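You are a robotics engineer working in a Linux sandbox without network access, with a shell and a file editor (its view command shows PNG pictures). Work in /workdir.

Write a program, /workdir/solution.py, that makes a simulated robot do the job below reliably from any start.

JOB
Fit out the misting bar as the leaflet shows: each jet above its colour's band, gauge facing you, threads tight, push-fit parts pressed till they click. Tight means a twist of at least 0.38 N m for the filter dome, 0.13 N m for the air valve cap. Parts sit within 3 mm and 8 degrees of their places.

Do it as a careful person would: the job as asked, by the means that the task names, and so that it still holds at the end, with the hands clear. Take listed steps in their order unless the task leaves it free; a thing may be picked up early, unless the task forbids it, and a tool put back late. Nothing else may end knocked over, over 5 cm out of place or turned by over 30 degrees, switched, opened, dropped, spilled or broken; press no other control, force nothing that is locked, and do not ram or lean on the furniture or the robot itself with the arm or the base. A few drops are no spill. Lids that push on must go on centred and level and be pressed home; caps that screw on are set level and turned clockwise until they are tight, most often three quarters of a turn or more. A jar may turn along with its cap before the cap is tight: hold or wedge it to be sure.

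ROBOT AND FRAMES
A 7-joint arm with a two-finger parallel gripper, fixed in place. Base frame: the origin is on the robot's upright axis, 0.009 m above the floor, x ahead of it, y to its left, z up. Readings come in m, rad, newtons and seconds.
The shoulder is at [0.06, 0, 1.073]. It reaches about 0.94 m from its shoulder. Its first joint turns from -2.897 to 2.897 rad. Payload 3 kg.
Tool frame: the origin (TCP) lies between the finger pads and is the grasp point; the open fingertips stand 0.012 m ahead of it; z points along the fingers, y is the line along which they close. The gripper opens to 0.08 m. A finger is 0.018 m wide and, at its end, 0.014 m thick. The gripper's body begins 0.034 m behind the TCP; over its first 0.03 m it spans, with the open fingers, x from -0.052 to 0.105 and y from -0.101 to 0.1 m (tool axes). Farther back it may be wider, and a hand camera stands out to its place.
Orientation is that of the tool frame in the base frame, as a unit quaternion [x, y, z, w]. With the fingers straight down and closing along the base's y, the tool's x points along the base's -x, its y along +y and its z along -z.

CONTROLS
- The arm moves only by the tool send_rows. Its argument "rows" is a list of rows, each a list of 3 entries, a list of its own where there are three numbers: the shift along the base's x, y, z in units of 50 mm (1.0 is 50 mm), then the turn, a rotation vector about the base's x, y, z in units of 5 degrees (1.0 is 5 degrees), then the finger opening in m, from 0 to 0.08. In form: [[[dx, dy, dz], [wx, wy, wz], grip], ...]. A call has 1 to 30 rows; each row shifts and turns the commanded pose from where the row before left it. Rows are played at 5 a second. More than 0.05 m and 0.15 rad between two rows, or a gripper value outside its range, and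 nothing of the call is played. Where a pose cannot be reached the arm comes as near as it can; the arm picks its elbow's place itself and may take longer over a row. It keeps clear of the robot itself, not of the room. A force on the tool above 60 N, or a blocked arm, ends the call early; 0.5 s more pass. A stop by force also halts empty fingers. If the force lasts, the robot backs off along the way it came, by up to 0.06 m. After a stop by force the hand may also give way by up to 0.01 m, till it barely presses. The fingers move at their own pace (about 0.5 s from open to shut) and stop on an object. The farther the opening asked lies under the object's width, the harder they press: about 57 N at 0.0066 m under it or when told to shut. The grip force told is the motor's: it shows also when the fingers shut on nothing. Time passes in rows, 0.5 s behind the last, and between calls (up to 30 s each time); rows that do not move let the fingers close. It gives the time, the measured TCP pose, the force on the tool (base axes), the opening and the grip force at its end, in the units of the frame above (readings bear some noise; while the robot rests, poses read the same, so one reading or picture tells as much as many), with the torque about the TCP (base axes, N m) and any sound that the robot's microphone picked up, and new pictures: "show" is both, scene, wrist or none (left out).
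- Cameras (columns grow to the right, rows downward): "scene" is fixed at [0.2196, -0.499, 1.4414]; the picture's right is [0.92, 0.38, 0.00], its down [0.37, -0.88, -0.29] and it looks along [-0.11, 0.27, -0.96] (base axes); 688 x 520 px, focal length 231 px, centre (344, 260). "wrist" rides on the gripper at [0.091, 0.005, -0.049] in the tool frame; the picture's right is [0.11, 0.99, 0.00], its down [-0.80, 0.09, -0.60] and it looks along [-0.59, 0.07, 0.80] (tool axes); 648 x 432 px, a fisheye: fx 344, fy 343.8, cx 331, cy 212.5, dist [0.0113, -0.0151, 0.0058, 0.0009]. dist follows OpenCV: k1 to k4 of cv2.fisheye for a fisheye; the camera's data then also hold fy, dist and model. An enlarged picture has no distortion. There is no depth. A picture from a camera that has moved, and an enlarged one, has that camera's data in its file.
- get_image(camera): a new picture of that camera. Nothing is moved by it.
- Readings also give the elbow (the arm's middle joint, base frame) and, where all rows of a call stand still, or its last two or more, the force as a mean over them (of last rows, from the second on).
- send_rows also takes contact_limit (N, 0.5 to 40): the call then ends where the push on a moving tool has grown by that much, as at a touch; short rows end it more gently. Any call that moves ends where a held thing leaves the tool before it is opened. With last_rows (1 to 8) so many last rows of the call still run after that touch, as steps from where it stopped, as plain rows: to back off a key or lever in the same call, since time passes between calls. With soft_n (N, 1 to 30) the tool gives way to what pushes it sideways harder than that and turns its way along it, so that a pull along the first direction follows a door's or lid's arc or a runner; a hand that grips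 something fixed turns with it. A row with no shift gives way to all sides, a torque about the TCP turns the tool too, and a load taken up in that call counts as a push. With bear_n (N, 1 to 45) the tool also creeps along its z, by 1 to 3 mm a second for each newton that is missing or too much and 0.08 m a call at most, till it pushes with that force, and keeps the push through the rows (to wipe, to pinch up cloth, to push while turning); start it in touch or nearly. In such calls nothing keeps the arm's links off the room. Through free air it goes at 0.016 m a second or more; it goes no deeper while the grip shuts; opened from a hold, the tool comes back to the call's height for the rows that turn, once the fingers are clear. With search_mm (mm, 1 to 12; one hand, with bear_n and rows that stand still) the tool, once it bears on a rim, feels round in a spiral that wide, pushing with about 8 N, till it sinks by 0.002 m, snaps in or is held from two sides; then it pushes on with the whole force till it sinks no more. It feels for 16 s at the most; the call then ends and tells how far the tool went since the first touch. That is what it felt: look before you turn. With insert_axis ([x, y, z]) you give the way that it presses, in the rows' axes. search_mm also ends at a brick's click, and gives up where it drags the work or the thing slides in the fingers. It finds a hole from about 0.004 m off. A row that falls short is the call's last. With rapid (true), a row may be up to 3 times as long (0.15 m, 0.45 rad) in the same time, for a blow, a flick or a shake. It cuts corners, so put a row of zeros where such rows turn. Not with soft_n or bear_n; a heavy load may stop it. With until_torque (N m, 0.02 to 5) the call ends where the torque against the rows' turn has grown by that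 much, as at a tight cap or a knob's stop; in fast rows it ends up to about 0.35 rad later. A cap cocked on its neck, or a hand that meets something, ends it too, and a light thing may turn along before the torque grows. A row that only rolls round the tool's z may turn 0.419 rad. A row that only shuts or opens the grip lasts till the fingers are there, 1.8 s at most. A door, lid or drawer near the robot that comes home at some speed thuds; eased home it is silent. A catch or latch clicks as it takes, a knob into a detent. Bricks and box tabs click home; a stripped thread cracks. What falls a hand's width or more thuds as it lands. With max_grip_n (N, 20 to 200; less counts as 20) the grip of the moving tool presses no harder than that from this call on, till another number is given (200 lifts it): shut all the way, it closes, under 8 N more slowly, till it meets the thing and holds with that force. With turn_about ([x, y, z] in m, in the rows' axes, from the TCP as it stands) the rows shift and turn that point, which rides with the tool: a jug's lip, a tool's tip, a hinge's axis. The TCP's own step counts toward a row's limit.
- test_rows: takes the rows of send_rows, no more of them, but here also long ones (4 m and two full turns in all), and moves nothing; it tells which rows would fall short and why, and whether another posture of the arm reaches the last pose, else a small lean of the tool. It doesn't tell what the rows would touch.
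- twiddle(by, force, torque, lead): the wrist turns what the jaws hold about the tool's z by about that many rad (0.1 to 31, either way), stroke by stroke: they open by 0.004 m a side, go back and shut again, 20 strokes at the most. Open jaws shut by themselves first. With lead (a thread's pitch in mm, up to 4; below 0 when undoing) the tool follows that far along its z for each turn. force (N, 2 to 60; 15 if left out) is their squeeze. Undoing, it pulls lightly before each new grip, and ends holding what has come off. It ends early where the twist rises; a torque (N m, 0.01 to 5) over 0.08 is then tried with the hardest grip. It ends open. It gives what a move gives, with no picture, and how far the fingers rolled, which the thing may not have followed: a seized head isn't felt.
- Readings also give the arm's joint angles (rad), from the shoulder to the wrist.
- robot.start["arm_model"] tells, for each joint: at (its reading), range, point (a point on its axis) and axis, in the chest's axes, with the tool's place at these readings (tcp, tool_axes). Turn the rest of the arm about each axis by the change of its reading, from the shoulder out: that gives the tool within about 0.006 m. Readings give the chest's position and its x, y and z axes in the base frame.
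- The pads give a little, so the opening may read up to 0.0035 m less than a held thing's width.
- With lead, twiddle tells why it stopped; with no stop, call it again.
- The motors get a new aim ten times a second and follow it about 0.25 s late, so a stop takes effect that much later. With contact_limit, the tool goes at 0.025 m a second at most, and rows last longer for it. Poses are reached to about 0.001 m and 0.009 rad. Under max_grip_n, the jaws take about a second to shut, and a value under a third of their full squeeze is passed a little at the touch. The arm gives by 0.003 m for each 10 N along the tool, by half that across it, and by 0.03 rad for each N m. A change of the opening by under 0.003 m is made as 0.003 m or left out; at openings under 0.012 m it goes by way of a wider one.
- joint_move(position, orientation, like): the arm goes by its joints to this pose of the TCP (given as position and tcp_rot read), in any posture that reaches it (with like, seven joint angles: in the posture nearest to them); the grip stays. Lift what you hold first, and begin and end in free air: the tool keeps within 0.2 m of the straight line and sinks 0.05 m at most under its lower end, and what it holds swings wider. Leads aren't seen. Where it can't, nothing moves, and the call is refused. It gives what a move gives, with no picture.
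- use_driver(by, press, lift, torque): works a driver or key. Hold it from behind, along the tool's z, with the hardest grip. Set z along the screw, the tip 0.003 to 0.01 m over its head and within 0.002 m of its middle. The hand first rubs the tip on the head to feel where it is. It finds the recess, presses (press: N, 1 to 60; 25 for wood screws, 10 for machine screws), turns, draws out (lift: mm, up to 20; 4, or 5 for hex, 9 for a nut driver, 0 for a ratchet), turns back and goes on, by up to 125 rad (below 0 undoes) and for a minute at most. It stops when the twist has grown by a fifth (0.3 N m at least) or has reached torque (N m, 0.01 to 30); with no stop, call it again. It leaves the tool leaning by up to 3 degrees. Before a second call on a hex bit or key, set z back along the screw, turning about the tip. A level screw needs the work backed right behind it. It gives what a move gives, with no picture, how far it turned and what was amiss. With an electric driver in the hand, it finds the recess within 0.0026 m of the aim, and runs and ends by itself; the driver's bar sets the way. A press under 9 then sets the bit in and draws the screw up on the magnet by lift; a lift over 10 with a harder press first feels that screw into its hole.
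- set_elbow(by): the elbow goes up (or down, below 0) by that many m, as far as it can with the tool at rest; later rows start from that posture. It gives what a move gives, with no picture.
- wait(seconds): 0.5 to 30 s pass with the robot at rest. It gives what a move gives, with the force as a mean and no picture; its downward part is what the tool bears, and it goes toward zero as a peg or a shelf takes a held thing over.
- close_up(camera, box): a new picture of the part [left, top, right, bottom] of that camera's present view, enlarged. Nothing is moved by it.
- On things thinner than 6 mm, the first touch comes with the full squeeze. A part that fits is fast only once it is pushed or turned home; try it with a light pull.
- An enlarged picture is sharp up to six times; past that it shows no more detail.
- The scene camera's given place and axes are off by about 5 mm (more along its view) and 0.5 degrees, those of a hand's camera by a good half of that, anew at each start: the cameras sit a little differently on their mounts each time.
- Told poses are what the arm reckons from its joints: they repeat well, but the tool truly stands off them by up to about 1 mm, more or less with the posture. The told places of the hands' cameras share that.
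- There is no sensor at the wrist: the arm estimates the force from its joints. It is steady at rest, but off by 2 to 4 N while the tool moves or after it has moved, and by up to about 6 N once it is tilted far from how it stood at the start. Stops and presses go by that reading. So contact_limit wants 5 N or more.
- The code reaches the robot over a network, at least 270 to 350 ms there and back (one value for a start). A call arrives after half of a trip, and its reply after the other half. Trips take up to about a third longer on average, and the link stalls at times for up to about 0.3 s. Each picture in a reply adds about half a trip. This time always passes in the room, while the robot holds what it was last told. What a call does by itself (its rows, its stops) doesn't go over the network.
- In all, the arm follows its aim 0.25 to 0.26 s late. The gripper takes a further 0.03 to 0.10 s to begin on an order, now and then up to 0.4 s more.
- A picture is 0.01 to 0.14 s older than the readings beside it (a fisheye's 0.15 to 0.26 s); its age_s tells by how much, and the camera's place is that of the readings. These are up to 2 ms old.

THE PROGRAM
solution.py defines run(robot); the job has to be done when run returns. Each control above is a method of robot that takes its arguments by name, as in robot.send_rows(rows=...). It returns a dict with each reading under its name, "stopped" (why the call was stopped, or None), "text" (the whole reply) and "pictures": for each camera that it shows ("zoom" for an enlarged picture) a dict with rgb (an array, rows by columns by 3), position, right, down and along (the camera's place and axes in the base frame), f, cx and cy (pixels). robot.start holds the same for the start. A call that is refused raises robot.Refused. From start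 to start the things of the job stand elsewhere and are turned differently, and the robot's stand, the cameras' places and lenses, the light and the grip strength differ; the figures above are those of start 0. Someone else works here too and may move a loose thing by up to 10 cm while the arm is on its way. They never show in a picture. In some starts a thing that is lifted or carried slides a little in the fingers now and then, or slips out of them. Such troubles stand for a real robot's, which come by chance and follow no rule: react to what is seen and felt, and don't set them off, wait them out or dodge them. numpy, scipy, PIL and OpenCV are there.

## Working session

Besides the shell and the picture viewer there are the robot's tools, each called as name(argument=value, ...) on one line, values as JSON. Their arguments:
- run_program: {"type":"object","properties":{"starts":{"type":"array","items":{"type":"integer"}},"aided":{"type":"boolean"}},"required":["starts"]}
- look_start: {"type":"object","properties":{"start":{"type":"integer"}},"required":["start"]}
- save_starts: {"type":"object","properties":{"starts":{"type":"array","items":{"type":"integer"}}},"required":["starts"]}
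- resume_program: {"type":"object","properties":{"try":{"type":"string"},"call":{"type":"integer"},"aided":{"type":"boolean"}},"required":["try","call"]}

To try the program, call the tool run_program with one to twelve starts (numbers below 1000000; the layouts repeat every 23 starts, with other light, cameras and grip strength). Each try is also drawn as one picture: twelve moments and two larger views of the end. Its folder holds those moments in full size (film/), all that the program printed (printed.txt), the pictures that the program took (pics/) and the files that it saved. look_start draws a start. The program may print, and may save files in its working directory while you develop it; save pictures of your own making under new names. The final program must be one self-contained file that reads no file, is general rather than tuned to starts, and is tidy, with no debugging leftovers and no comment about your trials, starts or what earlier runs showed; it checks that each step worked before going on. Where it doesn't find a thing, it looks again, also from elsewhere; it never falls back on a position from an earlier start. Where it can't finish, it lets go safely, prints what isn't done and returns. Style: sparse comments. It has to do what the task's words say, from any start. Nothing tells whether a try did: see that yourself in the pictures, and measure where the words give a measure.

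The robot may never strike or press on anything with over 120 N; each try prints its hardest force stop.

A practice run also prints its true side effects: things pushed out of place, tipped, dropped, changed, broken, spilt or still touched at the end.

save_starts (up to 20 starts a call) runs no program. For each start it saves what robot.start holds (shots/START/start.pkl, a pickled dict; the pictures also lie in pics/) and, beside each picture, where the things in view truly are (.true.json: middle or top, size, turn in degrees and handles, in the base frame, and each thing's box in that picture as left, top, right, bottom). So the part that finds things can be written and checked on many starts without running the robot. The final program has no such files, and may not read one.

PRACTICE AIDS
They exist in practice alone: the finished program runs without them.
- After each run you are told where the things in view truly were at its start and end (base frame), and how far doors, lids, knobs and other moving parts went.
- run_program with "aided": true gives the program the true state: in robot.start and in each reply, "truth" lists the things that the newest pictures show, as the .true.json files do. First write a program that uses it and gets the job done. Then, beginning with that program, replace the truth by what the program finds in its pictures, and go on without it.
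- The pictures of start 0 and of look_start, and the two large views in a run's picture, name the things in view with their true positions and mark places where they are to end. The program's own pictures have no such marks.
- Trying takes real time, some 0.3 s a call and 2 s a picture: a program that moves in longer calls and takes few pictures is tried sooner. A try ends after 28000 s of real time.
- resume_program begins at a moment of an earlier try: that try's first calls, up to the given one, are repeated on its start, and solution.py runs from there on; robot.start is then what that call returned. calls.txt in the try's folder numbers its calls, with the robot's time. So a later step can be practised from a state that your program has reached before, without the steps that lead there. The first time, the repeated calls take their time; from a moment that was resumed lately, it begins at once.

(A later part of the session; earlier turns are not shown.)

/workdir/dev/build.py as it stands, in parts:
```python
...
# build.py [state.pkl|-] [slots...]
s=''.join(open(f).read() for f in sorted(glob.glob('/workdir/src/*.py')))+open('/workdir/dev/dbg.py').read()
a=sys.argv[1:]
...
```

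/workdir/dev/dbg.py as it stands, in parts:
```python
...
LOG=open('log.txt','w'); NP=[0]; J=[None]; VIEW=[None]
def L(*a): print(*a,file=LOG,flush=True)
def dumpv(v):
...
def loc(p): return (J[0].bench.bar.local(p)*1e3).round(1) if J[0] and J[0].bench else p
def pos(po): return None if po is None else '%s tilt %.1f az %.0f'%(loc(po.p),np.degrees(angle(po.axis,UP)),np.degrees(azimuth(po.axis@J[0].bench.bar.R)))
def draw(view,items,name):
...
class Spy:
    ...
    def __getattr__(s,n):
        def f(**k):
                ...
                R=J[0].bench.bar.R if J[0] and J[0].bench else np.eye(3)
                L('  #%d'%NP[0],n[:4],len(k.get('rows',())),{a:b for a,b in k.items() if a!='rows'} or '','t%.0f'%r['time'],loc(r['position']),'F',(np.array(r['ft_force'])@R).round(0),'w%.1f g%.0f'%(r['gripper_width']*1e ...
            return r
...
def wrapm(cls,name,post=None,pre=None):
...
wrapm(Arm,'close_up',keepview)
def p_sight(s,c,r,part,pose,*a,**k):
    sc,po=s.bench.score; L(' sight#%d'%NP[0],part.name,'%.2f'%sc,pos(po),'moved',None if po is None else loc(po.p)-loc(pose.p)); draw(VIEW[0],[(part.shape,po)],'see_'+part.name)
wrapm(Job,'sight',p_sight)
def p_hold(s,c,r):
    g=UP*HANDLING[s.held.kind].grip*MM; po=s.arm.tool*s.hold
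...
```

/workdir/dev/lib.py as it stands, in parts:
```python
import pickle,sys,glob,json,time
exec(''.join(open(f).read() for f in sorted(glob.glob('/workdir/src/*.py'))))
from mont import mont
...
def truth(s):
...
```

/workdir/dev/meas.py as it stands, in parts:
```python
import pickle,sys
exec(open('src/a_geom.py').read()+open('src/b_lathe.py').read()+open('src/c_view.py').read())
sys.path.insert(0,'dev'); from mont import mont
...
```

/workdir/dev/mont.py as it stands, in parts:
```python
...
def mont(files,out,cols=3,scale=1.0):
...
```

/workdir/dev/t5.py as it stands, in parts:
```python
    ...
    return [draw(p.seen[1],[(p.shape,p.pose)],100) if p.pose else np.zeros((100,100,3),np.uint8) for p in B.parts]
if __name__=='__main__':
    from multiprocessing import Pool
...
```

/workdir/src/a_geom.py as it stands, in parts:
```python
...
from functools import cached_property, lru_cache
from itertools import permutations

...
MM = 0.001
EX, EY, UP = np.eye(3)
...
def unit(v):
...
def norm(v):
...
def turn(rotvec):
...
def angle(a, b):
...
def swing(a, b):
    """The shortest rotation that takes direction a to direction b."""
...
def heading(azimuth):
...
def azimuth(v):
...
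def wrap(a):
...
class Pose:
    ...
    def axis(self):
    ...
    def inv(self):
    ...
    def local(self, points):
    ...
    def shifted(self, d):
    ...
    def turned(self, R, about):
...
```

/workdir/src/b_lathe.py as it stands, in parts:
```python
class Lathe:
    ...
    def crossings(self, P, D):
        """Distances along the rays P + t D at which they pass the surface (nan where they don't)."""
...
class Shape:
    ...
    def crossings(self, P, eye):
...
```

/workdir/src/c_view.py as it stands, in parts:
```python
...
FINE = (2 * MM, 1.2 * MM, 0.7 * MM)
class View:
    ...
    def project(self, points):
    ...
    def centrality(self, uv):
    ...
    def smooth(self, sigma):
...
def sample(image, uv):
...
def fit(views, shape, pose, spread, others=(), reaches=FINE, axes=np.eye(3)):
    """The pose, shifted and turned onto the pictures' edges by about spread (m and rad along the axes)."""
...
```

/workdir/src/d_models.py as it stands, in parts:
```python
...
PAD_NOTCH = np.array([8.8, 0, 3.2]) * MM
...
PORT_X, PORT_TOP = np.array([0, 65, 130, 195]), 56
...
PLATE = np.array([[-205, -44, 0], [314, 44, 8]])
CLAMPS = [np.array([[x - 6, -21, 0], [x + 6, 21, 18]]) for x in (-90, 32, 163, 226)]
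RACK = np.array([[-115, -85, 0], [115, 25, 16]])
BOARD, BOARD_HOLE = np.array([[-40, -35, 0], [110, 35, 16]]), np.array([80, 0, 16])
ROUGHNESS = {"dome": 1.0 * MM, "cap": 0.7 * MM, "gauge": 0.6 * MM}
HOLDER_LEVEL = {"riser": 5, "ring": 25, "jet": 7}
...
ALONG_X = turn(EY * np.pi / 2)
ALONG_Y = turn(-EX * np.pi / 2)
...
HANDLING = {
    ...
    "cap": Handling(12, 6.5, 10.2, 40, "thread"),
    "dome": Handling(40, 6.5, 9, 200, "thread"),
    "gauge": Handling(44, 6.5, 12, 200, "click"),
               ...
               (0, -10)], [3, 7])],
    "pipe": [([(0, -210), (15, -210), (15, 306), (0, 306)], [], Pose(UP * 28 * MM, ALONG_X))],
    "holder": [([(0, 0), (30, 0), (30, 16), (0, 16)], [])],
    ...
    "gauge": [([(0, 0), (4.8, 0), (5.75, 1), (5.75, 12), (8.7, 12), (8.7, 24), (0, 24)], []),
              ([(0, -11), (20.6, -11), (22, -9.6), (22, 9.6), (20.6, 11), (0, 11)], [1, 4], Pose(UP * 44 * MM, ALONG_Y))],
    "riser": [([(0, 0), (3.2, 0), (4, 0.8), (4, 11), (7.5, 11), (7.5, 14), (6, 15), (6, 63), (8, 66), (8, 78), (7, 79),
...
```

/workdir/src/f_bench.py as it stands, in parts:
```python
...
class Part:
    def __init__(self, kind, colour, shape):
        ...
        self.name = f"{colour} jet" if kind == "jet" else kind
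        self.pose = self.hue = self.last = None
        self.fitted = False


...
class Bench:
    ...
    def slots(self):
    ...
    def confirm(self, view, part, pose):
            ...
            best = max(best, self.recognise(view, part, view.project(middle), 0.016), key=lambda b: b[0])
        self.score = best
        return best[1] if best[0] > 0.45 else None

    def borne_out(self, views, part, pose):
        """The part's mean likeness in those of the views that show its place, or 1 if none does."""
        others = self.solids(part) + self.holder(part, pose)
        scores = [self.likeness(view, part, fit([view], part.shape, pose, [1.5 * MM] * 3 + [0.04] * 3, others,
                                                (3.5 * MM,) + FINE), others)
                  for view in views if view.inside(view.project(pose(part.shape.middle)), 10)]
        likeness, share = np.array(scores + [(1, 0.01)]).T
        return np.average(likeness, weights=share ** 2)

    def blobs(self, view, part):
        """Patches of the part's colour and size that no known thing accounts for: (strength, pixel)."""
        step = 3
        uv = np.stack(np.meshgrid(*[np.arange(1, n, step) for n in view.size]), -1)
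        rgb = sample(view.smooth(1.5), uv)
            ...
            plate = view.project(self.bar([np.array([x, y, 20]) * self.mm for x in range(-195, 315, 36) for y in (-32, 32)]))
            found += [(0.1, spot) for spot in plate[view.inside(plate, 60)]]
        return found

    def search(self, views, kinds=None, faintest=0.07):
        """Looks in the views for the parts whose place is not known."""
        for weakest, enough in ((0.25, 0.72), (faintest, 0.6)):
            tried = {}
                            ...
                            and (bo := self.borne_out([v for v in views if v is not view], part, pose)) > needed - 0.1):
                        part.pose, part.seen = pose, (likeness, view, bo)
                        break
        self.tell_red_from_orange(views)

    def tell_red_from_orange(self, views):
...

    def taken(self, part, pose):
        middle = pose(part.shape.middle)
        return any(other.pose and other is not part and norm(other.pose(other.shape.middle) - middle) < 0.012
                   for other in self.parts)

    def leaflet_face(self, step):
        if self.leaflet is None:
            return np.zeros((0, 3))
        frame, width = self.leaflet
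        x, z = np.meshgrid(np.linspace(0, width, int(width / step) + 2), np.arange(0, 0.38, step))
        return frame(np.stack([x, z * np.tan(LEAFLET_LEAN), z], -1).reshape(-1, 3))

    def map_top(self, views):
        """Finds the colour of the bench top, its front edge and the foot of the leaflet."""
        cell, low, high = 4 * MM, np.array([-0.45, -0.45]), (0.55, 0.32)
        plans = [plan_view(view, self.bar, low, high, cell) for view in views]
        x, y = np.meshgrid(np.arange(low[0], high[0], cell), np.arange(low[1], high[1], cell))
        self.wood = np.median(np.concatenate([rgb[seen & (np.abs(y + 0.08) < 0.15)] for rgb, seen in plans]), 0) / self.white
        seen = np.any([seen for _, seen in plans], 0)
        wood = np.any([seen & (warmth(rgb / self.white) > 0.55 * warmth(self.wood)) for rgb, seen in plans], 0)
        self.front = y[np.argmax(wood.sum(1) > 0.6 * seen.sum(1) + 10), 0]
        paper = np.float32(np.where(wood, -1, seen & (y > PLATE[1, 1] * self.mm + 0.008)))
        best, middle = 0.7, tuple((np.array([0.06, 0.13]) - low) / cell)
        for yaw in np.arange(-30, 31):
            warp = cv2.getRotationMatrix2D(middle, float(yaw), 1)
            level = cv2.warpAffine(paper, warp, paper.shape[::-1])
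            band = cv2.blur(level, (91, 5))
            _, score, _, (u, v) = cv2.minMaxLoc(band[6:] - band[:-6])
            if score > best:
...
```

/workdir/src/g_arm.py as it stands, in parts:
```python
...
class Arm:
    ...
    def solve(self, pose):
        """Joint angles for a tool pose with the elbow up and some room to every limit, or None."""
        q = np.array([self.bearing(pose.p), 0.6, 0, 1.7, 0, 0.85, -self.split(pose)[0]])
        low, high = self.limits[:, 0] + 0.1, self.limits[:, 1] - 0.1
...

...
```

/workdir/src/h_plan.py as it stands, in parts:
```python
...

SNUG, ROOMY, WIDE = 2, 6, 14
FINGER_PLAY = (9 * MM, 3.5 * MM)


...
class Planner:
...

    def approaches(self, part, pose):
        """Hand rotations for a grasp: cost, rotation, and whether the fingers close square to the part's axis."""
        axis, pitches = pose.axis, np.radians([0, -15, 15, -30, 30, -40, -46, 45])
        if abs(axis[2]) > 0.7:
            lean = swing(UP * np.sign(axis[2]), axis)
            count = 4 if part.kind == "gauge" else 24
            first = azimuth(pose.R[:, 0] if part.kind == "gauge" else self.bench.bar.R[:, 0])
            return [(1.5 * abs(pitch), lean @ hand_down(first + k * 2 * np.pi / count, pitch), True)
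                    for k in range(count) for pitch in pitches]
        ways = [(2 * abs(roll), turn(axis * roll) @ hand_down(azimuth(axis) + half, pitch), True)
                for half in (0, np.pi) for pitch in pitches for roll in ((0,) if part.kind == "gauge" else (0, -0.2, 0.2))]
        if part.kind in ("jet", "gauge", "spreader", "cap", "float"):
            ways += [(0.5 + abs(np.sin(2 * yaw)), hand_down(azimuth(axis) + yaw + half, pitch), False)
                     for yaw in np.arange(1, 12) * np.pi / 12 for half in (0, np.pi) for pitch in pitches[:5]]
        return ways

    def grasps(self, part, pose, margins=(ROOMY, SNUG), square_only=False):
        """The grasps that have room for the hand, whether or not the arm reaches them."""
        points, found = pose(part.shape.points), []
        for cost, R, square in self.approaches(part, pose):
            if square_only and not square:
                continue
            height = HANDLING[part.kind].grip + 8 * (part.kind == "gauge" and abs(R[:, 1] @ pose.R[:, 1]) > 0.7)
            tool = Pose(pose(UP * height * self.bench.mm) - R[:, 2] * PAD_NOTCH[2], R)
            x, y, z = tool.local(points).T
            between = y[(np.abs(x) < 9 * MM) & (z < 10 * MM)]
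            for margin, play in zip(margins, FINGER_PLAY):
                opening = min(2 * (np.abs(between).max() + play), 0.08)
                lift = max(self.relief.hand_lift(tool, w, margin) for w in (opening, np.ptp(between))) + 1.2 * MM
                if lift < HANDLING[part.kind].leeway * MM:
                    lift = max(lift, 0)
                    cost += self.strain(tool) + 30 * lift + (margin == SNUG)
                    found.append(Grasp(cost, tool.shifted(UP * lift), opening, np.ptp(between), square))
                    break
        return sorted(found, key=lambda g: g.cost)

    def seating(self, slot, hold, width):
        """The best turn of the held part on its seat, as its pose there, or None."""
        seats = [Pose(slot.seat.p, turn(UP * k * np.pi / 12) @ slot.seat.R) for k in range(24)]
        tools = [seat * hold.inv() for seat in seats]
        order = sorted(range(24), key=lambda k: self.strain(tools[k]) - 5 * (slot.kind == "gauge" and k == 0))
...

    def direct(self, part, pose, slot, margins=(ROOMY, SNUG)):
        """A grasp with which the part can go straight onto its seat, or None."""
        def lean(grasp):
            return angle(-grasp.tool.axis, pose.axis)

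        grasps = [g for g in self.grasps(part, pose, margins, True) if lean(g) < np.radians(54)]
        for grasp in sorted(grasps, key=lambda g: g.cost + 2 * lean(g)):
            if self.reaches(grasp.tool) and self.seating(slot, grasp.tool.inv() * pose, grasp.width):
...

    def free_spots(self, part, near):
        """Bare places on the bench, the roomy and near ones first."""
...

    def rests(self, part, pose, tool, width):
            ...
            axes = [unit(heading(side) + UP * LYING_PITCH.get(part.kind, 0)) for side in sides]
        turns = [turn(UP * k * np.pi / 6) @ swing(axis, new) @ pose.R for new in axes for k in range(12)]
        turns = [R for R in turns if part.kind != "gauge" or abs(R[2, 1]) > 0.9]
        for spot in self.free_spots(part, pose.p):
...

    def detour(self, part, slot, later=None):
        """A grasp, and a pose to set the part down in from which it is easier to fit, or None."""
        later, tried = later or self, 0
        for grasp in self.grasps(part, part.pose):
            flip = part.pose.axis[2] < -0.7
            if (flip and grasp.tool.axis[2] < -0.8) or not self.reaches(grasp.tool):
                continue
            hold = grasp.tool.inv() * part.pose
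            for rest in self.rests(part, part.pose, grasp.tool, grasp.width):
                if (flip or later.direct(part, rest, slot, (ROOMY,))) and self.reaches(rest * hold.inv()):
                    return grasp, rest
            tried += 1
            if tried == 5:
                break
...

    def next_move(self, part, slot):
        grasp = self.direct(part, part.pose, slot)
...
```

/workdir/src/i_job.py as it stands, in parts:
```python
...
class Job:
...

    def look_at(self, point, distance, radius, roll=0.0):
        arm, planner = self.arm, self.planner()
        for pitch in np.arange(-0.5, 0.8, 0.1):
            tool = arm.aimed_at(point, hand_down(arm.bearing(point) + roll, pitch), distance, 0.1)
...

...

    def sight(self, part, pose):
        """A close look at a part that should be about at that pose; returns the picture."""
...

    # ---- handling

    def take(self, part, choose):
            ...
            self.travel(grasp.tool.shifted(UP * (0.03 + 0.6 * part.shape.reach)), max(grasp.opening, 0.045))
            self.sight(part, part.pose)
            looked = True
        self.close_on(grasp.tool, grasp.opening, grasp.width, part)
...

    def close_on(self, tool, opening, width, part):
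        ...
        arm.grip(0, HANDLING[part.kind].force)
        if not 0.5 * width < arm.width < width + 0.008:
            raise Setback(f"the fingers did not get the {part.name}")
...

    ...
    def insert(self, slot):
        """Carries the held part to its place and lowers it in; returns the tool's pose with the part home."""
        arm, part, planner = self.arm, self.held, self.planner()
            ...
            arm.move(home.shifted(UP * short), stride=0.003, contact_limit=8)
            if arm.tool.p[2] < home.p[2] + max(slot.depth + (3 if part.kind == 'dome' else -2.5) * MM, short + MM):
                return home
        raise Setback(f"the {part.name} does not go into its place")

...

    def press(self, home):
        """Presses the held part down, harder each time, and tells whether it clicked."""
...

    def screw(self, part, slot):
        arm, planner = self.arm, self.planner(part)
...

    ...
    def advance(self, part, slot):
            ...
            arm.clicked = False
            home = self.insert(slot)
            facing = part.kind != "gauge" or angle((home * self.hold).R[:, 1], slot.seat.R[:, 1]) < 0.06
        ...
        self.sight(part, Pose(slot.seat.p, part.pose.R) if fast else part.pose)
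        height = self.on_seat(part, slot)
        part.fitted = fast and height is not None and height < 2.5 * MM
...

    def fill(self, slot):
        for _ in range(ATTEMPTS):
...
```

View /tmp/a.png

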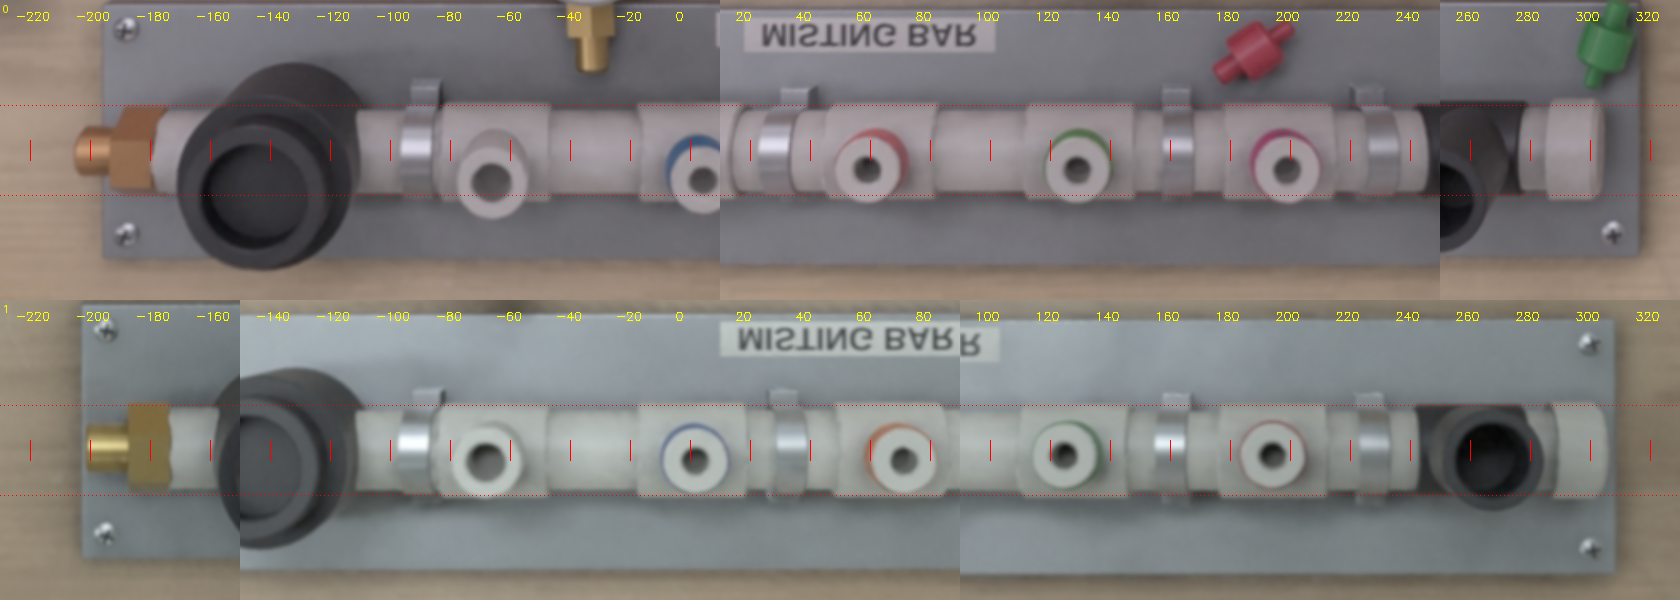

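```bash
cd /workdir && python - <<'E'
def sub(f,*pairs):
    f='/workdir/src/'+f; s=open(f).read()
    for a,b in pairs:
        if isinstance(a,tuple):
            i=s.index(a[0]); j=s.index(a[1],i) if a[1] else len(s); s=s[:i]+b+s[j:]
        else:
            assert a in s,a; s=s.replace(a,b)
    open(f,'w').write(s)
open('/workdir/dev/ed.py','w').write('''def sub(f,*pairs):
    f='/workdir/'+(f if '/' in f else 'src/'+f); s=open(f).read()
    for a,b in pairs:
        if isinstance(a,tuple):
            i=s.index(a[0]); j=s.index(a[1],i) if a[1] else len(s); s=s[:i]+b+s[j:]
        else:
            assert a in s,a; s=s.replace(a,b)
    open(f,'w').write(s)
''')
sub('d_models.py',
('''    "pipe": [([(0, -210), (15, -210), (15, 306), (0, 306)], [], Pose(UP * 28 * MM, ALONG_X))],''',
'''    "pipe": [([(0, -203), (8, -203), (8, -189), (14.5, -189)]
              + [(r, x + dx) for x in (-65, *PORT_X, 260) for r, dx in ((14, -18), (16, -18), (16, 18), (14, 18))]
              + [(14, 287), (17, 287), (17, 305), (0, 305)], [], Pose(UP * 28 * MM, ALONG_X))],'''),
("[[x - 6, -21, 0], [x + 6, 21, 18]]","[[x - 5, -19, 0], [x + 5, 19, 18]]"),
("Handling(40, 6.5, 9,","Handling(40, 6.5, 8,"))
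sub('f_bench.py',
(("    def taken(","    def leaflet_face"),'''    def taken(self, part, pose):
        """Whether something else is already there."""
        points, middle = pose(part.shape.points[::3]), pose(part.shape.middle)
        for shape, other in self.solids(part):
            if norm(other(shape.middle) - middle) < shape.reach + part.shape.reach:
                inside = (shape.crossings(other.local(points), np.ones(3)) > 0).sum(1) % 2
                if inside.mean() > 0.25:
                    return True
        return any(other.pose and other is not part and not other.fitted
                   and norm(other.pose(other.shape.middle) - middle) < 0.012 for other in self.parts)

    def find_dial(self, views, gauge):
        """Turns the gauge's frame so that the face with the marks on it looks along -y."""
        centre = GAUGE_CENTRE * self.mm
        sights = [(unit(gauge.pose.local(view.cam.p) - centre)[1], view) for view in views
                  if view.inside(view.project(gauge.pose(centre)), 30)]
        side, view = max(sights, key=lambda s: abs(s[0]), default=(0, None))
        if abs(side) < 0.3:
            return
        x, z = np.meshgrid(*[np.arange(-17, 17, 0.5)] * 2)
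        face = gauge.pose(centre + np.stack([x, 0 * x + 11 * np.sign(side), z], -1) * self.mm)
        grey = cv2.GaussianBlur(sample(view.smooth(0.8), view.project(face)).mean(2), (0, 0), 0.8)
        marks = 1 - grey / (cv2.morphologyEx(grey, cv2.MORPH_CLOSE, np.ones((11, 11))) + 1e-6)
        self.marks = (side, np.percentile(marks[np.hypot(x, z) < 14], 90))
        if (self.marks[1] > 0.07) == (side > 0):
            gauge.pose = gauge.pose * Pose(R=turn(UP * np.pi))

'''),
('''                        part.pose, part.seen = pose, (likeness, view, bo)
''','''                        part.pose, part.seen = pose, (likeness, view, bo)
                        if part.kind == "gauge":
                            self.find_dial(views, part)
'''),
('''        self.score = best
        return best[1] if best[0] > 0.45 else None
''','''        self.score = best
        if best[0] < 0.45:
            return None
        flipped = part.kind == "gauge" and best[1].R[:, 1] @ pose.R[:, 1] < 0
        return best[1] * Pose(R=turn(UP * np.pi * flipped))

    def in_mouth(self, view, part, seat):
        """The part's pose if it stands on or straight above the seat, or None."""
        others = [(s, p) for s, p in self.solids(part) if norm(p(s.middle) - seat.p) < s.reach + 0.1]
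        axes = turn(UP * azimuth(seat.p - view.cam.p))
        fits = [fit([view], part.shape, seat.shifted(UP * rise * MM), [1e-6, 1.5 * MM, 2 * MM, 0.02, 0.01, 0.1], others, FINE, axes)
                for rise in (0, 2.5, 5, 7.5, 10)]
        best = max([(self.likeness(view, part, found, others)[0], found) for found in fits], key=lambda b: b[0])
        self.score = best
        return best[1] if best[0] > 0.55 else None
'''))
sub('d_models.py',('''ROUGHNESS =''','''GAUGE_CENTRE = UP * 44
ROUGHNESS ='''),("Pose(UP * 44 * MM, ALONG_Y)","Pose(GAUGE_CENTRE * MM, ALONG_Y)"))
sub('h_plan.py',
("FINGER_PLAY = (9 * MM, 3.5 * MM)","FINGER_PLAY = {SNUG: 3.5 * MM, ROOMY: 8 * MM, WIDE: 8 * MM}"),
(("    def grasps(","    def seating("),'''    def grasps(self, part, pose, margins=(ROOMY, SNUG), wanted=lambda R, square: True):
        """The grasps that have room for the hand, whether or not the arm reaches them."""
        points, handling, found = pose(part.shape.points), HANDLING[part.kind], []
        for cost, R, square in self.approaches(part, pose):
            if not wanted(R, square):
                continue
            by_faces = part.kind == "gauge" and abs(R[:, 1] @ pose.R[:, 1]) > 0.7
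            grip = pose(UP * (handling.grip + 8 * by_faces) * self.bench.mm)
            for margin, slide in product(margins, (0, 0.005, -0.005) if part.shape.radius < 0.02 else (0,)):
                tool = Pose(grip - R @ [slide, 0, PAD_NOTCH[2]], R)
                x, y, z = tool.local(points).T
                y = y[(np.abs(x) < 0.011) & (z < 0.011)]
                width = np.ptp(y)
                if not square:
                    tool = tool.shifted(R[:, 1] * (y.min() + width / 2))
                opening = min(width + 2 * FINGER_PLAY[margin], 0.08)
                lift = self.relief.hand_lift(tool, opening, margin) + 1.2 * MM
                if lift > 0.01:
                    continue
                lift = max(lift, self.relief.hand_lift(tool, width, margin) + 1.2 * MM, 0)
                tool = tool.shifted(UP * lift)
                x, _, z = tool.local(grip) - UP * PAD_NOTCH[2]
                if abs(x) < 6 * MM and z < handling.leeway * MM:
                    cost += self.strain(tool) + 30 * lift + 100 * abs(slide) + (margin == SNUG)
                    found.append(Grasp(cost, tool, opening, width, square))
                    break
        return sorted(found, key=lambda g: g.cost)

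    def ease(self, part):
        """The cost of the best grasp that the arm reaches."""
        return next((g.cost for g in self.grasps(part, part.pose) if self.reaches(g.tool)), np.inf)

'''),
("        grasps = [g for g in self.grasps(part, pose, margins, True) if lean(g) < np.radians(54)]\n",
 "        grasps = self.grasps(part, pose, margins, lambda R, square: square and -R[:, 2] @ pose.axis > np.cos(MOST_LEAN))\n"),
("SNUG, ROOMY, WIDE = 2, 6, 14\n","SNUG, ROOMY, WIDE = 2, 6, 14\nMOST_LEAN = np.radians(54)\n"),
(("    def detour(","    def next_move("),'''    def detour(self, part, slot, later=None):
        """A grasp, and a pose to set the part down in from which it is easier to fit, or None."""
        later, flip = later or self, part.pose.axis[2] < -0.7
        grasps = (g for g in self.grasps(part, part.pose) if not (flip and g.tool.axis[2] < -0.8) and self.reaches(g.tool))
        for grasp, margin in product(islice(grasps, 5), (WIDE, SNUG)):
            hold = grasp.tool.inv() * part.pose
            for rest in islice(self.rests(part, part.pose, grasp.tool, grasp.width), 80):
                askew = (rest.turned(turn(UP * yaw), rest(part.shape.middle)) for yaw in (-0.2, 0.2))
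                if self.reaches(rest * hold.inv()) and (flip or all(later.direct(part, p, slot, (margin,)) for p in askew)):
                    return grasp, rest
        return None

'''),
("ways += [(0.5 + abs(np.sin(2 * yaw)), ","ways += [(0.5 + abs(np.sin(2 * yaw)) + (part.kind != \"jet\"), "))
sub('a_geom.py',("import permutations","import islice, permutations, product"))
sub('i_job.py',
(("    def sight(","    # ---- handling"),'''    def sight(self, part, slot=None):
        """A close look at a part that should be about where it was left, or in that slot."""
        bench, pose = self.bench, part.pose
        seat = slot and Pose(slot.seat.p, swing(pose.axis, UP) @ pose.R)
        part.last = (seat or pose)(part.shape.middle)
        view = self.arm.close_up(part.last, part.shape.reach + 0.016)
        part.pose = (seat and bench.in_mouth(view, part, seat)) or bench.confirm(view, part, pose)
        if not part.pose:
            raise Setback(f"the {part.name} is not where it was expected")
        if part.kind == "gauge":
            bench.find_dial([view], part)

'''),
("self.sight(part, part.pose)\n","self.sight(part)\n"),
("if not 0.5 * width < arm.width","if not 0.3 * width < arm.width"),
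('''            if arm.tool.p[2] < home.p[2] + max(slot.depth + (3 if part.kind == 'dome' else -2.5) * MM, short + MM):
                return home
''','''            if arm.tool.p[2] < home.p[2] + max(slot.depth + (3 if part.kind == "dome" else -2.5) * MM, short + MM):
                return home.shifted(UP * short)
'''),
("returns the tool's pose with the part home","returns the lowest pose for the tool"),
(("    def press(","    def screw("),'''    def press(self, lowest, done):
        """Presses the held part down, harder each time, till done() holds."""
        for force in (16, 28, 40):
            if not done():
                self.arm.move(lowest.shifted(-UP * force * 0.8 * MM), stride=0.003, contact_limit=force)
        return done()

'''),
(("            home = self.insert(slot)","        height = self.on_seat"),'''            lowest = self.insert(slot)
            facing = part.kind != "gauge" or angle((lowest * self.hold).R[:, 1], slot.seat.R[:, 1]) < 0.06
            if part.kind == "cartridge":
                self.press(lowest, lambda: arm.tool.p[2] < lowest.p[2] + 1.2 * MM)
            fast = fixing == "loose" or (fixing == "click" and facing and self.press(lowest, lambda: arm.clicked))
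            self.let_go()
        self.sight(part, slot)
        if fast and part.kind == "gauge":
            self.bench.find_dial(self.look_at(part.pose(GAUGE_CENTRE * MM), 0.22, 0.05, pitch=0.1), part)
            fast = angle(part.pose.R[:, 1], slot.seat.R[:, 1]) < np.radians(6)
'''),
("def look_at(self, point, distance, radius, roll=0.0):","def look_at(self, point, distance, radius, roll=0.0, pitch=-0.5):"),
("for pitch in np.arange(-0.5, 0.8, 0.1):","for pitch in np.arange(pitch, 0.8, 0.1):"),
(("    def fill(",None),'''    def future(self, part):
        """The part's slot, and a planner for the time when the slots before that are filled."""
        index = max(i for i, slot in enumerate(self.slots) if slot.name == part.name)
        earlier = self.slots[:index]
        gone = [p for p in self.bench.parts if p.name != part.name and any(slot.name == p.name for slot in earlier)]
        seated = [(self.bench.shapes[slot.kind], slot.seat) for slot in earlier]
        return self.slots[index], Planner(self.arm, self.bench, self.bench.solids(part, *gone) + seated)

    def move_out(self, turn_of):
        """Moves out the parts that would be boxed in by the time of their turn."""
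        for part in self.bench.parts:
            if part.fitted or not part.pose or part.name == turn_of.name or part.pose is part.safe_at:
                continue
            slot, later = self.future(part)
            then = later.ease(part)
            if then < 1.2:
                part.safe_at = part.pose
            elif self.planner(part).ease(part) < then - 0.4:
                self.attempt(lambda: self.set_down(self.take(part, lambda planner: planner.detour(part, slot, later))))

    def attempt(self, step):
        try:
            step()
        except Setback as setback:
            print(setback)
            self.recover()

    def fill(self, slot):
        self.move_out(slot)
        for _ in range(ATTEMPTS):
            spare = [part for part in self.bench.parts if part.name == slot.name and not part.fitted]
            part = min(spare, key=lambda p: norm(p.pose.p - slot.seat.p) if p.pose else 0)
            self.attempt(lambda: self.advance(part, slot))
            if part.fitted:
                return True
        return False


def run(robot):
    job = Job(robot)
    job.find_bar()
    job.survey()
    for slot in job.slots:
        job.fill(slot)
'''))
sub('f_bench.py',("self.pose = self.hue = self.last = None","self.pose = self.hue = self.last = self.safe_at = None"),
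('''            found += [(0.1, spot) for spot in plate[view.inside(plate, 60)]]
''','''            found += [(0.1, spot) for spot in plate[view.inside(plate, 60)]]
        if part.kind == "riser":  # they stand in a row
            row = [p.pose(p.shape.middle) for p in self.parts if p.kind == "riser" and p.pose and not p.fitted]
            beside = [view.project(a + unit(b - a) * side * self.mm) for a, b in zip(row, row[1:] + row[:1]) for side in (-60, 60)]
            found += [(0.24, spot) for spot in beside if view.inside(spot, 40)]
'''))
sub('dev/dbg.py',(("def p_sight(","def p_hold"),'''def p_sight(s,c,r,part,slot=None):
    pose=slot.seat if slot else c
    sc,po=s.bench.score; L(' %s#%d'%('seat' if slot else 'sight',NP[0]),part.name,'%.2f'%sc,pos(po),'moved',None if po is None else loc(po.p)-loc(pose.p)); draw(VIEW[0],[(part.shape,po)],'see_'+part.name)
wrapm(Job,'sight',p_sight,lambda s,part,*a:part.pose)
def p_dial(s,c,r,*a): L(' dial',np.array(s.__dict__.pop('marks',())))
wrapm(Bench,'find_dial',p_dial)
'''),("'w%.1f g%.0f'","'w%.1f g%.1f'"),("(r['stopped'] or '')[-110:].replace('the commanded pose is now the measured one','')","('TOUCH' if 'as was asked' in (r['stopped'] or '') else (r['stopped'] or '').split(';')[0])"))
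E
cat > dev/t6.py <<'E'
from lib import *
class Dry(Job):
    def __init__(s,A,B): s.arm,s.bench,s.slots,s.out,s.held=A,B,B.slots(),[],None
    def take(s,part,choose):
        plan=choose(s.planner(part))
        if not plan: s.out.append('NONE:%s%s'%(part.name,(s.bench.bar.local(part.pose(part.shape.middle))*1e3).round())); raise Setback('')
        g,rest=plan; s.p=part
        if rest or g.cost>1.4: s.out.append('%s%s:%s%.1f%s'%('' if s.cur.name==part.name else '@%d'%s.slots.index(s.cur),part.kind[:3],'D' if rest else '',g.cost,'' if g.square else 'x'))
        return rest
    def set_down(s,rest): s.p.pose=rest
    def attempt(s,f):
        try: f()
        except Setback: pass
    def advance(s,part,slot):
        if part.pose:
            try: rest=s.take(part,lambda P:P.next_move(part,slot))
            except Setback: rest=None
            if rest: return s.set_down(rest)
        part.pose,part.fitted=slot.seat,True
def one(s):
    B,A,V=bench(s); t=time.time(); J=Dry(A,B)
    for slot in J.slots: J.cur=slot; J.fill(slot)
    print(s,'%.0fs'%(time.time()-t),' '.join(J.out),flush=True)
if __name__=='__main__':
    from multiprocessing import Pool
    cv2.setNumThreads(0)
    Pool(2).map(one,[int(a) for a in sys.argv[1:]] or range(23),1)
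E
cd dev; sed -i 's/,flush=True)/,np.array(getattr(B,"marks",())).round(2),flush=True)/' t5.py; python t5.py | sed "s/missing \[\] //; s/bad \[\] //; s/low \[\]//"; python t6.py
```

```text
0 6s  []
1 6s low [('cartridge', 0.69, 1.0), ('riser', 0.8, 0.64), ('riser', 0.78, 0.67)] [0.98 0.01]
2 7s low [('riser', 0.76, 0.62)] [0.97 0.  ]
4 5s  [0.94 0.  ]
3 14s  [0.99 0.  ]
5 7s  [-0.46  0.01]
6 5s bad [('orange jet', [0.001, 7.105])]  [0.98 0.02]
8 5s  [0.97 0.  ]
7 6s  [1.   0.01]
9 5s  [0.92 0.01]
10 5s  [0.99 0.  ]
12 5s bad [('orange jet', [0.002, 9.148])]  [0.99 0.  ]
11 15s  [0.98 0.  ]
13 18s missing ['riser'] bad [('riser', [0.058, 0.219])] low [('riser', 0.72, 1.0)] [0.97 0.  ]
14 12s low [('gauge', 0.85, 0.66), ('riser', 0.67, 0.73)] [1. 0.]
15 5s  [0.97 0.02]
16 6s bad [('orange jet', [0.002, 8.103])]  [0.97 0.01]
17 6s  [0.92 0.01]
19 5s low [('riser', 0.73, 0.64)] [0.97 0.01]
18 7s  [0.94 0.01]
20 5s bad [('cap', [0.004, 1.875]), ('gauge', [0.005, 1.338]), ('spreader', [0.223, 0.121])] low [('gauge', 0.84, 0.65)] [0.96 0.02]
21 6s low [('riser', 0.77, 0.62)] [0.98 0.01]
22 17s bad [('gauge', [0.005, 1.998])] low [('gauge', 0.65, 0.63), ('riser', 0.76, 0.66), ('riser', 0.71, 0.71)] [0.99 0.  ]
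1 10s gau:D2.9x jet:D0.1 jet:D0.4 jet:D1.1x
0 30s dom:D0.1 NONE:green jet[251. 107.   8.] NONE:red jet[152.  72.   8.]
3 16s @0spr:D0.0 gau:D0.1 jet:D1.6 jet:D0.2
4 9s @0jet:D1.5x jet:D0.2 jet:D0.7 jet:D0.8x
2 50s dom:D0.2 gau:D0.2 jet:D0.8 jet:D1.2x jet:D2.0x NONE:spreader[-100.  -27.   17.] spr:1.9
5 10s @0jet:D2.1x jet:D0.1 jet:D0.2 jet:D0.1
6 9s @0jet:D3.0x rin:1.9 gau:D0.1 jet:D0.1 jet:D0.8
7 24s @9jet:D3.1x jet:D0.6 jet:D1.6x jet:D2.8x
9 9s dom:D0.6 jet:D0.1 jet:D0.1 jet:D0.2 jet:2.1
8 32s jet:D0.6x jet:D1.6x NONE:red jet[287. 145.   8.]
10 9s @0jet:D2.6x gau:D0.0 jet:D0.1
11 10s @0spr:D0.4 jet:D0.2 jet:D0.7x jet:D0.1 jet:2.0
12 8s dom:D0.0 gau:D0.2 jet:D0.1
14 9s @0jet:D1.6x dom:1.8 jet:1.9 jet:D0.3
13 14s @0spr:D0.7 NONE:blue jet[ 99. -22.  15.] jet:D0.2 jet:D0.2 jet:D0.7x
16 11s gau:D1.6 jet:D0.1 jet:D0.8x jet:D0.3
15 22s cap:1.6 dom:D0.2 gau:D0.0 jet:D3.2x jet:D0.2 jet:D1.6x
17 16s @0gau:D2.7x @0jet:D3.5x dom:D0.7 jet:D1.4x jet:D0.1
18 8s @0gau:D0.7 jet:2.0 jet:D0.2 jet:2.0
19 10s @0spr:D0.4 dom:D1.0 gau:D0.7 jet:D0.8x jet:D0.1 jet:D0.2
20 25s gau:D0.5 jet:D1.3x jet:D1.7x jet:D0.1 NONE:spreader[-185.    5.   16.]
21 24s @0jet:D2.8x NONE:dome[-286.   19.   23.] gau:D1.1 jet:1.9 jet:D1.2x jet:D0.2 NONE:spreader[-205.   -2.    8.]
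22 20s NONE:blue jet[ 73. -90.   8.] @11jet:D2.6x jet:D2.4x jet:D0.6xTraceback (most recent call last):
  File "<stdin>", line 228, in <module>
  File "<stdin>", line 2, in sub
FileNotFoundError: [Errno 2] No such file or directory: '/workdir/src/dev/dbg.py'
```

```bash
cd /workdir/dev && python - <<'E'
from ed import sub
sub('dev/dbg.py',(("def p_sight(","def p_hold"),'''def p_sight(s,c,r,part,slot=None):
    pose=slot.seat if slot else c
    sc,po=s.bench.score; L(' %s#%d'%('seat' if slot else 'sight',NP[0]),part.name,'%.2f'%sc,pos(po),'moved',None if po is None else loc(po.p)-loc(pose.p)); draw(VIEW[0],[(part.shape,po)],'see_'+part.name)
wrapm(Job,'sight',p_sight,lambda s,part,*a:part.pose)
def p_dial(s,c,r,*a): L(' dial',np.array(s.__dict__.pop('marks',())))
wrapm(Bench,'find_dial',p_dial)
'''),("'w%.1f g%.0f'","'w%.1f g%.1f'"),("(r['stopped'] or '')[-110:].replace('the commanded pose is now the measured one','')","('TOUCH' if 'as was asked' in (r['stopped'] or '') else (r['stopped'] or '').split(';')[0])"))
sub('f_bench.py',("inside.mean() > 0.25","inside.mean() > (0.08 if part.kind == \"spreader\" else 0.3)"))
E
cat > /tmp/v.py <<'E'
import sys; sys.path.insert(0,'/workdir/dev')
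from lib import *
ims=[]
for s,P in [(0,[251,107,8]),(0,[152,72,8]),(8,[287,145,8]),(21,[-286,19,23]),(13,None),(20,[-185,5,16])]:
    B,A,V=bench(s)
    p=B.bar(np.array(P)*MM) if P else np.mean([q.pose.p for q in B.parts if q.kind=='riser' and q.pose],0)
    part=min([q for q in B.parts if q.pose],key=lambda q:norm(q.pose(q.shape.middle)-p))
    PL=Planner(A,B,B.solids(part)); G=PL.grasps(part,part.pose)
    print(s,part.name,'r %.3f'%norm((p-A.shoulder)[:2]),'axis rel',np.degrees(wrap(azimuth(part.pose.axis)-A.bearing(p))).round(),len(G),sum(A.solve(g.tool) is not None for g in G),sum(PL.reaches(g.tool) for g in G),'min pitch',next((round(np.degrees(t)) for t in np.arange(0,1,.03) if A.solve(Pose(p+UP*.007,hand_down(A.bearing(p),t))) is not None),None))
    v=max(V['survey'],key=lambda v:v.centrality(v.project(p)))
    ims.append(draw(v,[(q.shape,q.pose) for q in B.parts if q.pose]))
mont(ims,'/tmp/a.png',3,.7); print(A.limits)
E
python /tmp/v.py
```

```text
0 green jet r 0.847 axis rel 115.0 42 0 0 min pitch 17
0 red jet r 0.796 axis rel -143.0 5 0 0 min pitch 0
8 red jet r 0.879 axis rel -99.0 48 0 0 min pitch 33
21 dome r 0.862 axis rel -71.0 38 0 0 min pitch 22
13 riser r 0.543 axis rel 118.0 183 173 173 min pitch 0
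20 spreader r 0.750 axis rel 72.0 0 0 0 min pitch 0
[[-2.8623  2.8623]
 [-1.7279  1.7279]
 [-2.8623  2.8623]
 [ 0.1047  3.0369]
 [-2.8623  2.8623]
 [-0.576   3.1241]
 [-3.6477  2.0769]]
```

View /tmp/a.png

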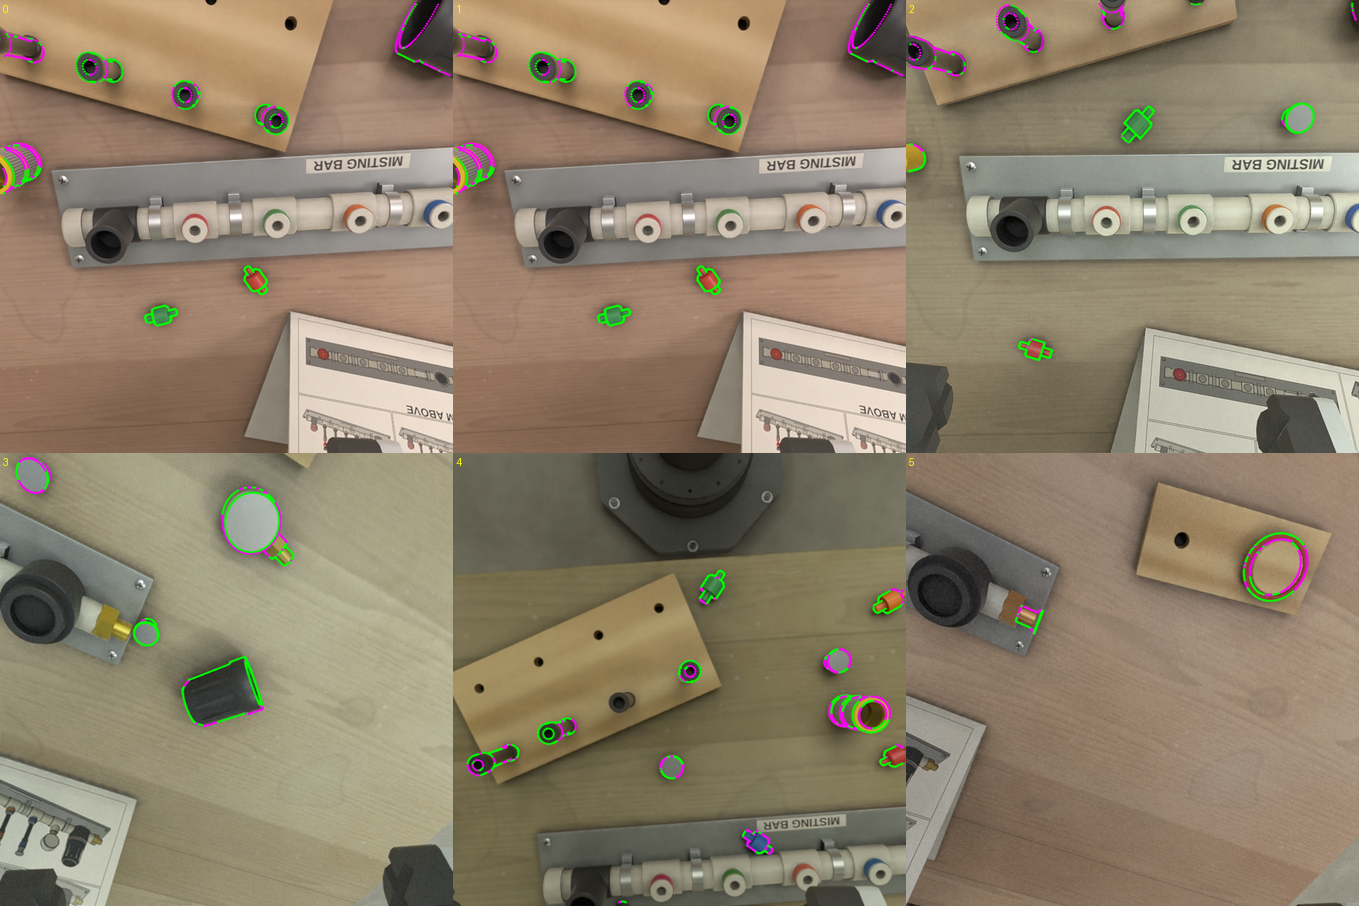

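```bash
cd /workdir/dev && python - <<'E'
from ed import sub
sub('a_geom.py',("from itertools","from heapq import heapify, heappop, heappush\nfrom itertools"))
sub('h_plan.py',
(("    def approaches(","    def ease("),'''    def approaches(self, part, pose):
        """Hand rotations for a grasp: cost, rotation, and whether the fingers close square to the part's axis."""
        axis, pitches = pose.axis, np.radians([0, -8, 8, -16, 16, -24, 24, -31, 31, -39, -45, 45])
        if abs(axis[2]) > 0.7:
            lean = swing(UP * np.sign(axis[2]), axis)
            count = 4 if part.kind == "gauge" else 24
            first = azimuth(pose.R[:, 0] if part.kind == "gauge" else self.bench.bar.R[:, 0])
            return [(abs(pitch), lean @ hand_down(first + k * 2 * np.pi / count, pitch), True)
                    for k in range(count) for pitch in pitches]
        ways = []
        for k, pitch, roll in product(range(24), pitches, (0, -0.15, 0.15, -0.33, 0.33, -0.5, 0.5)):
            yaw, square = k * np.pi / 12, k % 12 == 0
            R = hand_down(azimuth(axis) + yaw, pitch)
            if square and (roll == 0 or part.kind != "gauge"):
                ways.append((2.5 * abs(roll), turn(axis * roll) @ R, True))
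            elif abs(roll) < 0.2 and part.kind not in ("dome", "cartridge", "riser"):
                cost = 0.5 + abs(np.sin(2 * yaw)) + (part.kind != "jet") * abs(np.sin(yaw)) + 4 * abs(roll)
                ways.append((cost, turn(heading(azimuth(axis) + yaw) * roll) @ R, False))
        return ways

    def grasp(self, part, pose, cost, R, square, margins):
        """The grasp with the hand turned like R, shifted a little if that makes room for it, or None."""
        handling = HANDLING[part.kind]
        by_faces = part.kind == "gauge" and abs(R[:, 1] @ pose.R[:, 1]) > 0.7
        grip = pose(UP * (handling.grip + 8 * by_faces) * self.bench.mm)
        if self.relief.hand_lift(Pose(grip, R), 0.03, margins[-1]) > 0.03:
            return None
        for margin, slide in product(margins, (0, 0.0055, -0.0055)):
            tool = Pose(grip - R @ [slide, 0, PAD_NOTCH[2]], R)
            x, y, z = tool.local(pose(part.shape.points)).T
            y = y[(np.abs(x) < 0.011) & (z < 0.011)]
            width = np.ptp(y)
            if not square:
                tool = tool.shifted(R[:, 1] * (y.min() + width / 2))
            opening = min(width + 2 * FINGER_PLAY[margin], 0.08)
            lift = max(max(self.relief.hand_lift(tool, w, margin) for w in (opening, width)) + 1.2 * MM, 0)
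            tool = tool.shifted(UP * lift)
            x, _, z = tool.local(grip) - UP * PAD_NOTCH[2]
            if abs(x) < 6 * MM and z < handling.leeway * MM:
                return Grasp(cost + 30 * lift + 100 * abs(slide) + (margin == SNUG), tool, opening, width, square)
        return None

    def grasps(self, part, pose, margins=(ROOMY, SNUG), toll=lambda R, square: 0):
        """The grasps that the arm can make, the best first; toll adds to their cost."""
        middle = pose(part.shape.middle)
        ways = [(cost + toll(R, square), R, square) for cost, R, square in self.approaches(part, pose)]
        queue = [(cost + self.strain(Pose(middle, R)), i, R, square) for i, (cost, R, square) in enumerate(ways) if cost < np.inf]
        heapify(queue)
        while queue:
            cost, i, *way = heappop(queue)
            if len(way) == 1:
                if self.reaches(way[0].tool):
                    yield way[0]
            elif grasp := self.grasp(part, pose, cost, *way, margins):
                heappush(queue, (grasp.cost, i, grasp))

'''),
('''        """The cost of the best grasp that the arm reaches."""
        return next((g.cost for g in self.grasps(part, part.pose) if self.reaches(g.tool)), np.inf)''',
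'''        return next((grasp.cost for grasp in self.grasps(part, part.pose)), np.inf)'''),
(("        def lean(grasp):","    def free_spots("),'''        def toll(R, square):
            lean = angle(-R[:, 2], pose.axis) if square else np.inf
            return lean if lean < MOST_LEAN else np.inf

        return next((grasp for grasp in islice(self.grasps(part, pose, margins, toll), 12)
                     if self.seating(slot, grasp.tool.inv() * pose, grasp.width)), None)

'''),
('''        grasps = (g for g in self.grasps(part, part.pose) if not (flip and g.tool.axis[2] < -0.8) and self.reaches(g.tool))
        for grasp, margin in product(islice(grasps, 5), (WIDE, SNUG)):
''','''        grasps = self.grasps(part, part.pose, toll=lambda R, square: np.inf if flip and R[2, 2] < -0.8 else 0)
        for grasp, margin in ((grasp, margin) for grasp in islice(grasps, 5) for margin in (WIDE, SNUG)):
'''),
("        turns = [turn(UP * k * np.pi / 6) @ swing(axis, new) @ pose.R for new in axes for k in range(12)]\n",
'''        turns = [swing(axis, new) @ pose.R for new in axes]
        if abs(axes[0][2]) < 0.7 and part.kind != "gauge":  # a lying part may be rolled till the fingers are level
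            turns = [min((R @ turn(UP * roll) for roll in np.arange(-10, 11) * 0.06),
                         key=lambda R: abs((R @ hold.R.T)[2, 1]) + 0.2 * (R @ hold.R.T)[2, 2]) for R in turns]
        turns = [turn(UP * k * np.pi / 6) @ R for R in turns for k in range(12)]
'''))
sub('g_arm.py',('''        q = np.array([self.bearing(pose.p), 0.6''','''        wrist, shoulder = self.rest_tool.local(self.pivots[5]), pose.local(self.shoulder)
        links = np.linalg.norm(np.diff(self.pivots[[1, 3, 5]], axis=0), axis=1)
        if np.hypot(norm(shoulder[:2]) - norm(wrist[:2]), shoulder[2] - wrist[2]) > links.sum() - 4 * MM:
            return None
        q = np.array([self.bearing(pose.p), 0.6'''))
E
cat > /tmp/v.py <<'E'
import sys; sys.path.insert(0,'/workdir/dev')
from lib import *
B,A,V=bench(13); part=[p for p in B.parts if not p.pose][0]
print(A.rest_tool.local(A.pivots[5]),np.linalg.norm(np.diff(A.pivots[[1, 3, 5]], axis=0), axis=1))
for t in truth(13):
  if 'riser' in t['name']:
    p=np.array(t['centre']); print(p)
    for v in V['survey']:
        u=v.project(p)
        if v.inside(u,10):
            l,po=B.recognise(v,part,u,.04) if not B.taken(part,Pose(p-UP*.04)) else (0,None)
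            if po: print('  ',u,round(l,2),po.p,po.axis,B.taken(part,po),B.borne_out([w for w in V['survey'] if w is not v],part,po))
E
python /tmp/v.py; python t5.py 20 3; python t6.py 0 2 8 13 21 22 7 6 17 15
```

```text
[ 0.0854  0.0217 -0.207 ] [0.3266 0.3927]
[0.487 0.252 0.79 ]
[0.534 0.218 0.79 ]
   [620.1983 202.4208] 0.26 [0.5153 0.2552 0.7556] [ 0.8121 -0.5834 -0.0101] False 5.622251978439345e-05
   [244.9731 352.8047] 0.79 [0.535  0.2181 0.7523] [-0.0049  0.0052  1.    ] False 0.00033531234801446294
[0.582 0.183 0.79 ]
[0.63  0.149 0.79 ]
20 5s missing [] bad [('cap', [0.004, 1.875]), ('gauge', [0.005, 1.338])] low [('gauge', 0.84, 0.65)] [0.96 0.02]
3 14s missing [] bad [] low [] [0.99 0.  ]
0 11s @0jet:D1.3x @0jet:D3.5x dom:D0.1 dom:1.7 jet:1.9 jet:1.6 jet:1.7 jet:1.6
2 48s flo:D0.0 cap:D0.0 cap:D0.0 cap:D0.0 cap:D0.0 dom:D0.2 dom:1.7 gau:D0.2 gau:1.8 jet:D0.7 jet:1.6 jet:D1.2x jet:1.9 jet:1.6 jet:D1.9x jet:1.7 NONE:spreader[-100.  -27.   17.]
8 38s dom:1.7 gau:1.6 jet:1.7 jet:D0.6x jet:1.7 jet:D1.5x jet:1.7 NONE:red jet[287. 145.   8.]
13 16s @0spr:D0.6 dom:1.6 gau:1.7 NONE:blue jet[ 99. -22.  15.] jet:D0.2 jet:1.7 jet:D0.2 jet:1.7 jet:D0.7x jet:1.7
21 34s dom:D1.4 dom:1.7 gau:D1.1 gau:1.7 jet:1.9 jet:D1.2x jet:1.8 jet:1.8 NONE:red jet[46. 61.  7.] NONE:spreader[-205.   -2.    8.]
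22 50s gau:1.8 NONE:blue jet[ 73. -90.   8.] jet:D2.4x jet:1.7 jet:D0.6x jet:1.9 jet:D2.7x jet:1.9
7 40s dom:1.8 gau:1.7 @9jet:D3.2x jet:D0.7x jet:1.7 jet:D1.6x jet:1.6 jet:D2.3x jet:1.9 jet:1.7
6 11s @0jet:D3.1x rin:1.7 dom:1.7 gau:D0.1 gau:1.8 jet:1.7 jet:D0.1 jet:1.7 jet:D0.8 jet:1.7 jet:1.8
17 18s @0gau:D0.9 @0jet:D2.9x dom:D0.7 dom:1.7 gau:1.7 jet:D1.4x jet:1.8 jet:D0.1 jet:1.7 jet:1.7 jet:1.7
15 28s cap:1.6 dom:D0.2 dom:1.5 gau:D0.1 gau:1.6 jet:D3.2x jet:1.8 jet:D0.2 jet:1.8 jet:1.8 jet:D1.6x jet:1.7
```

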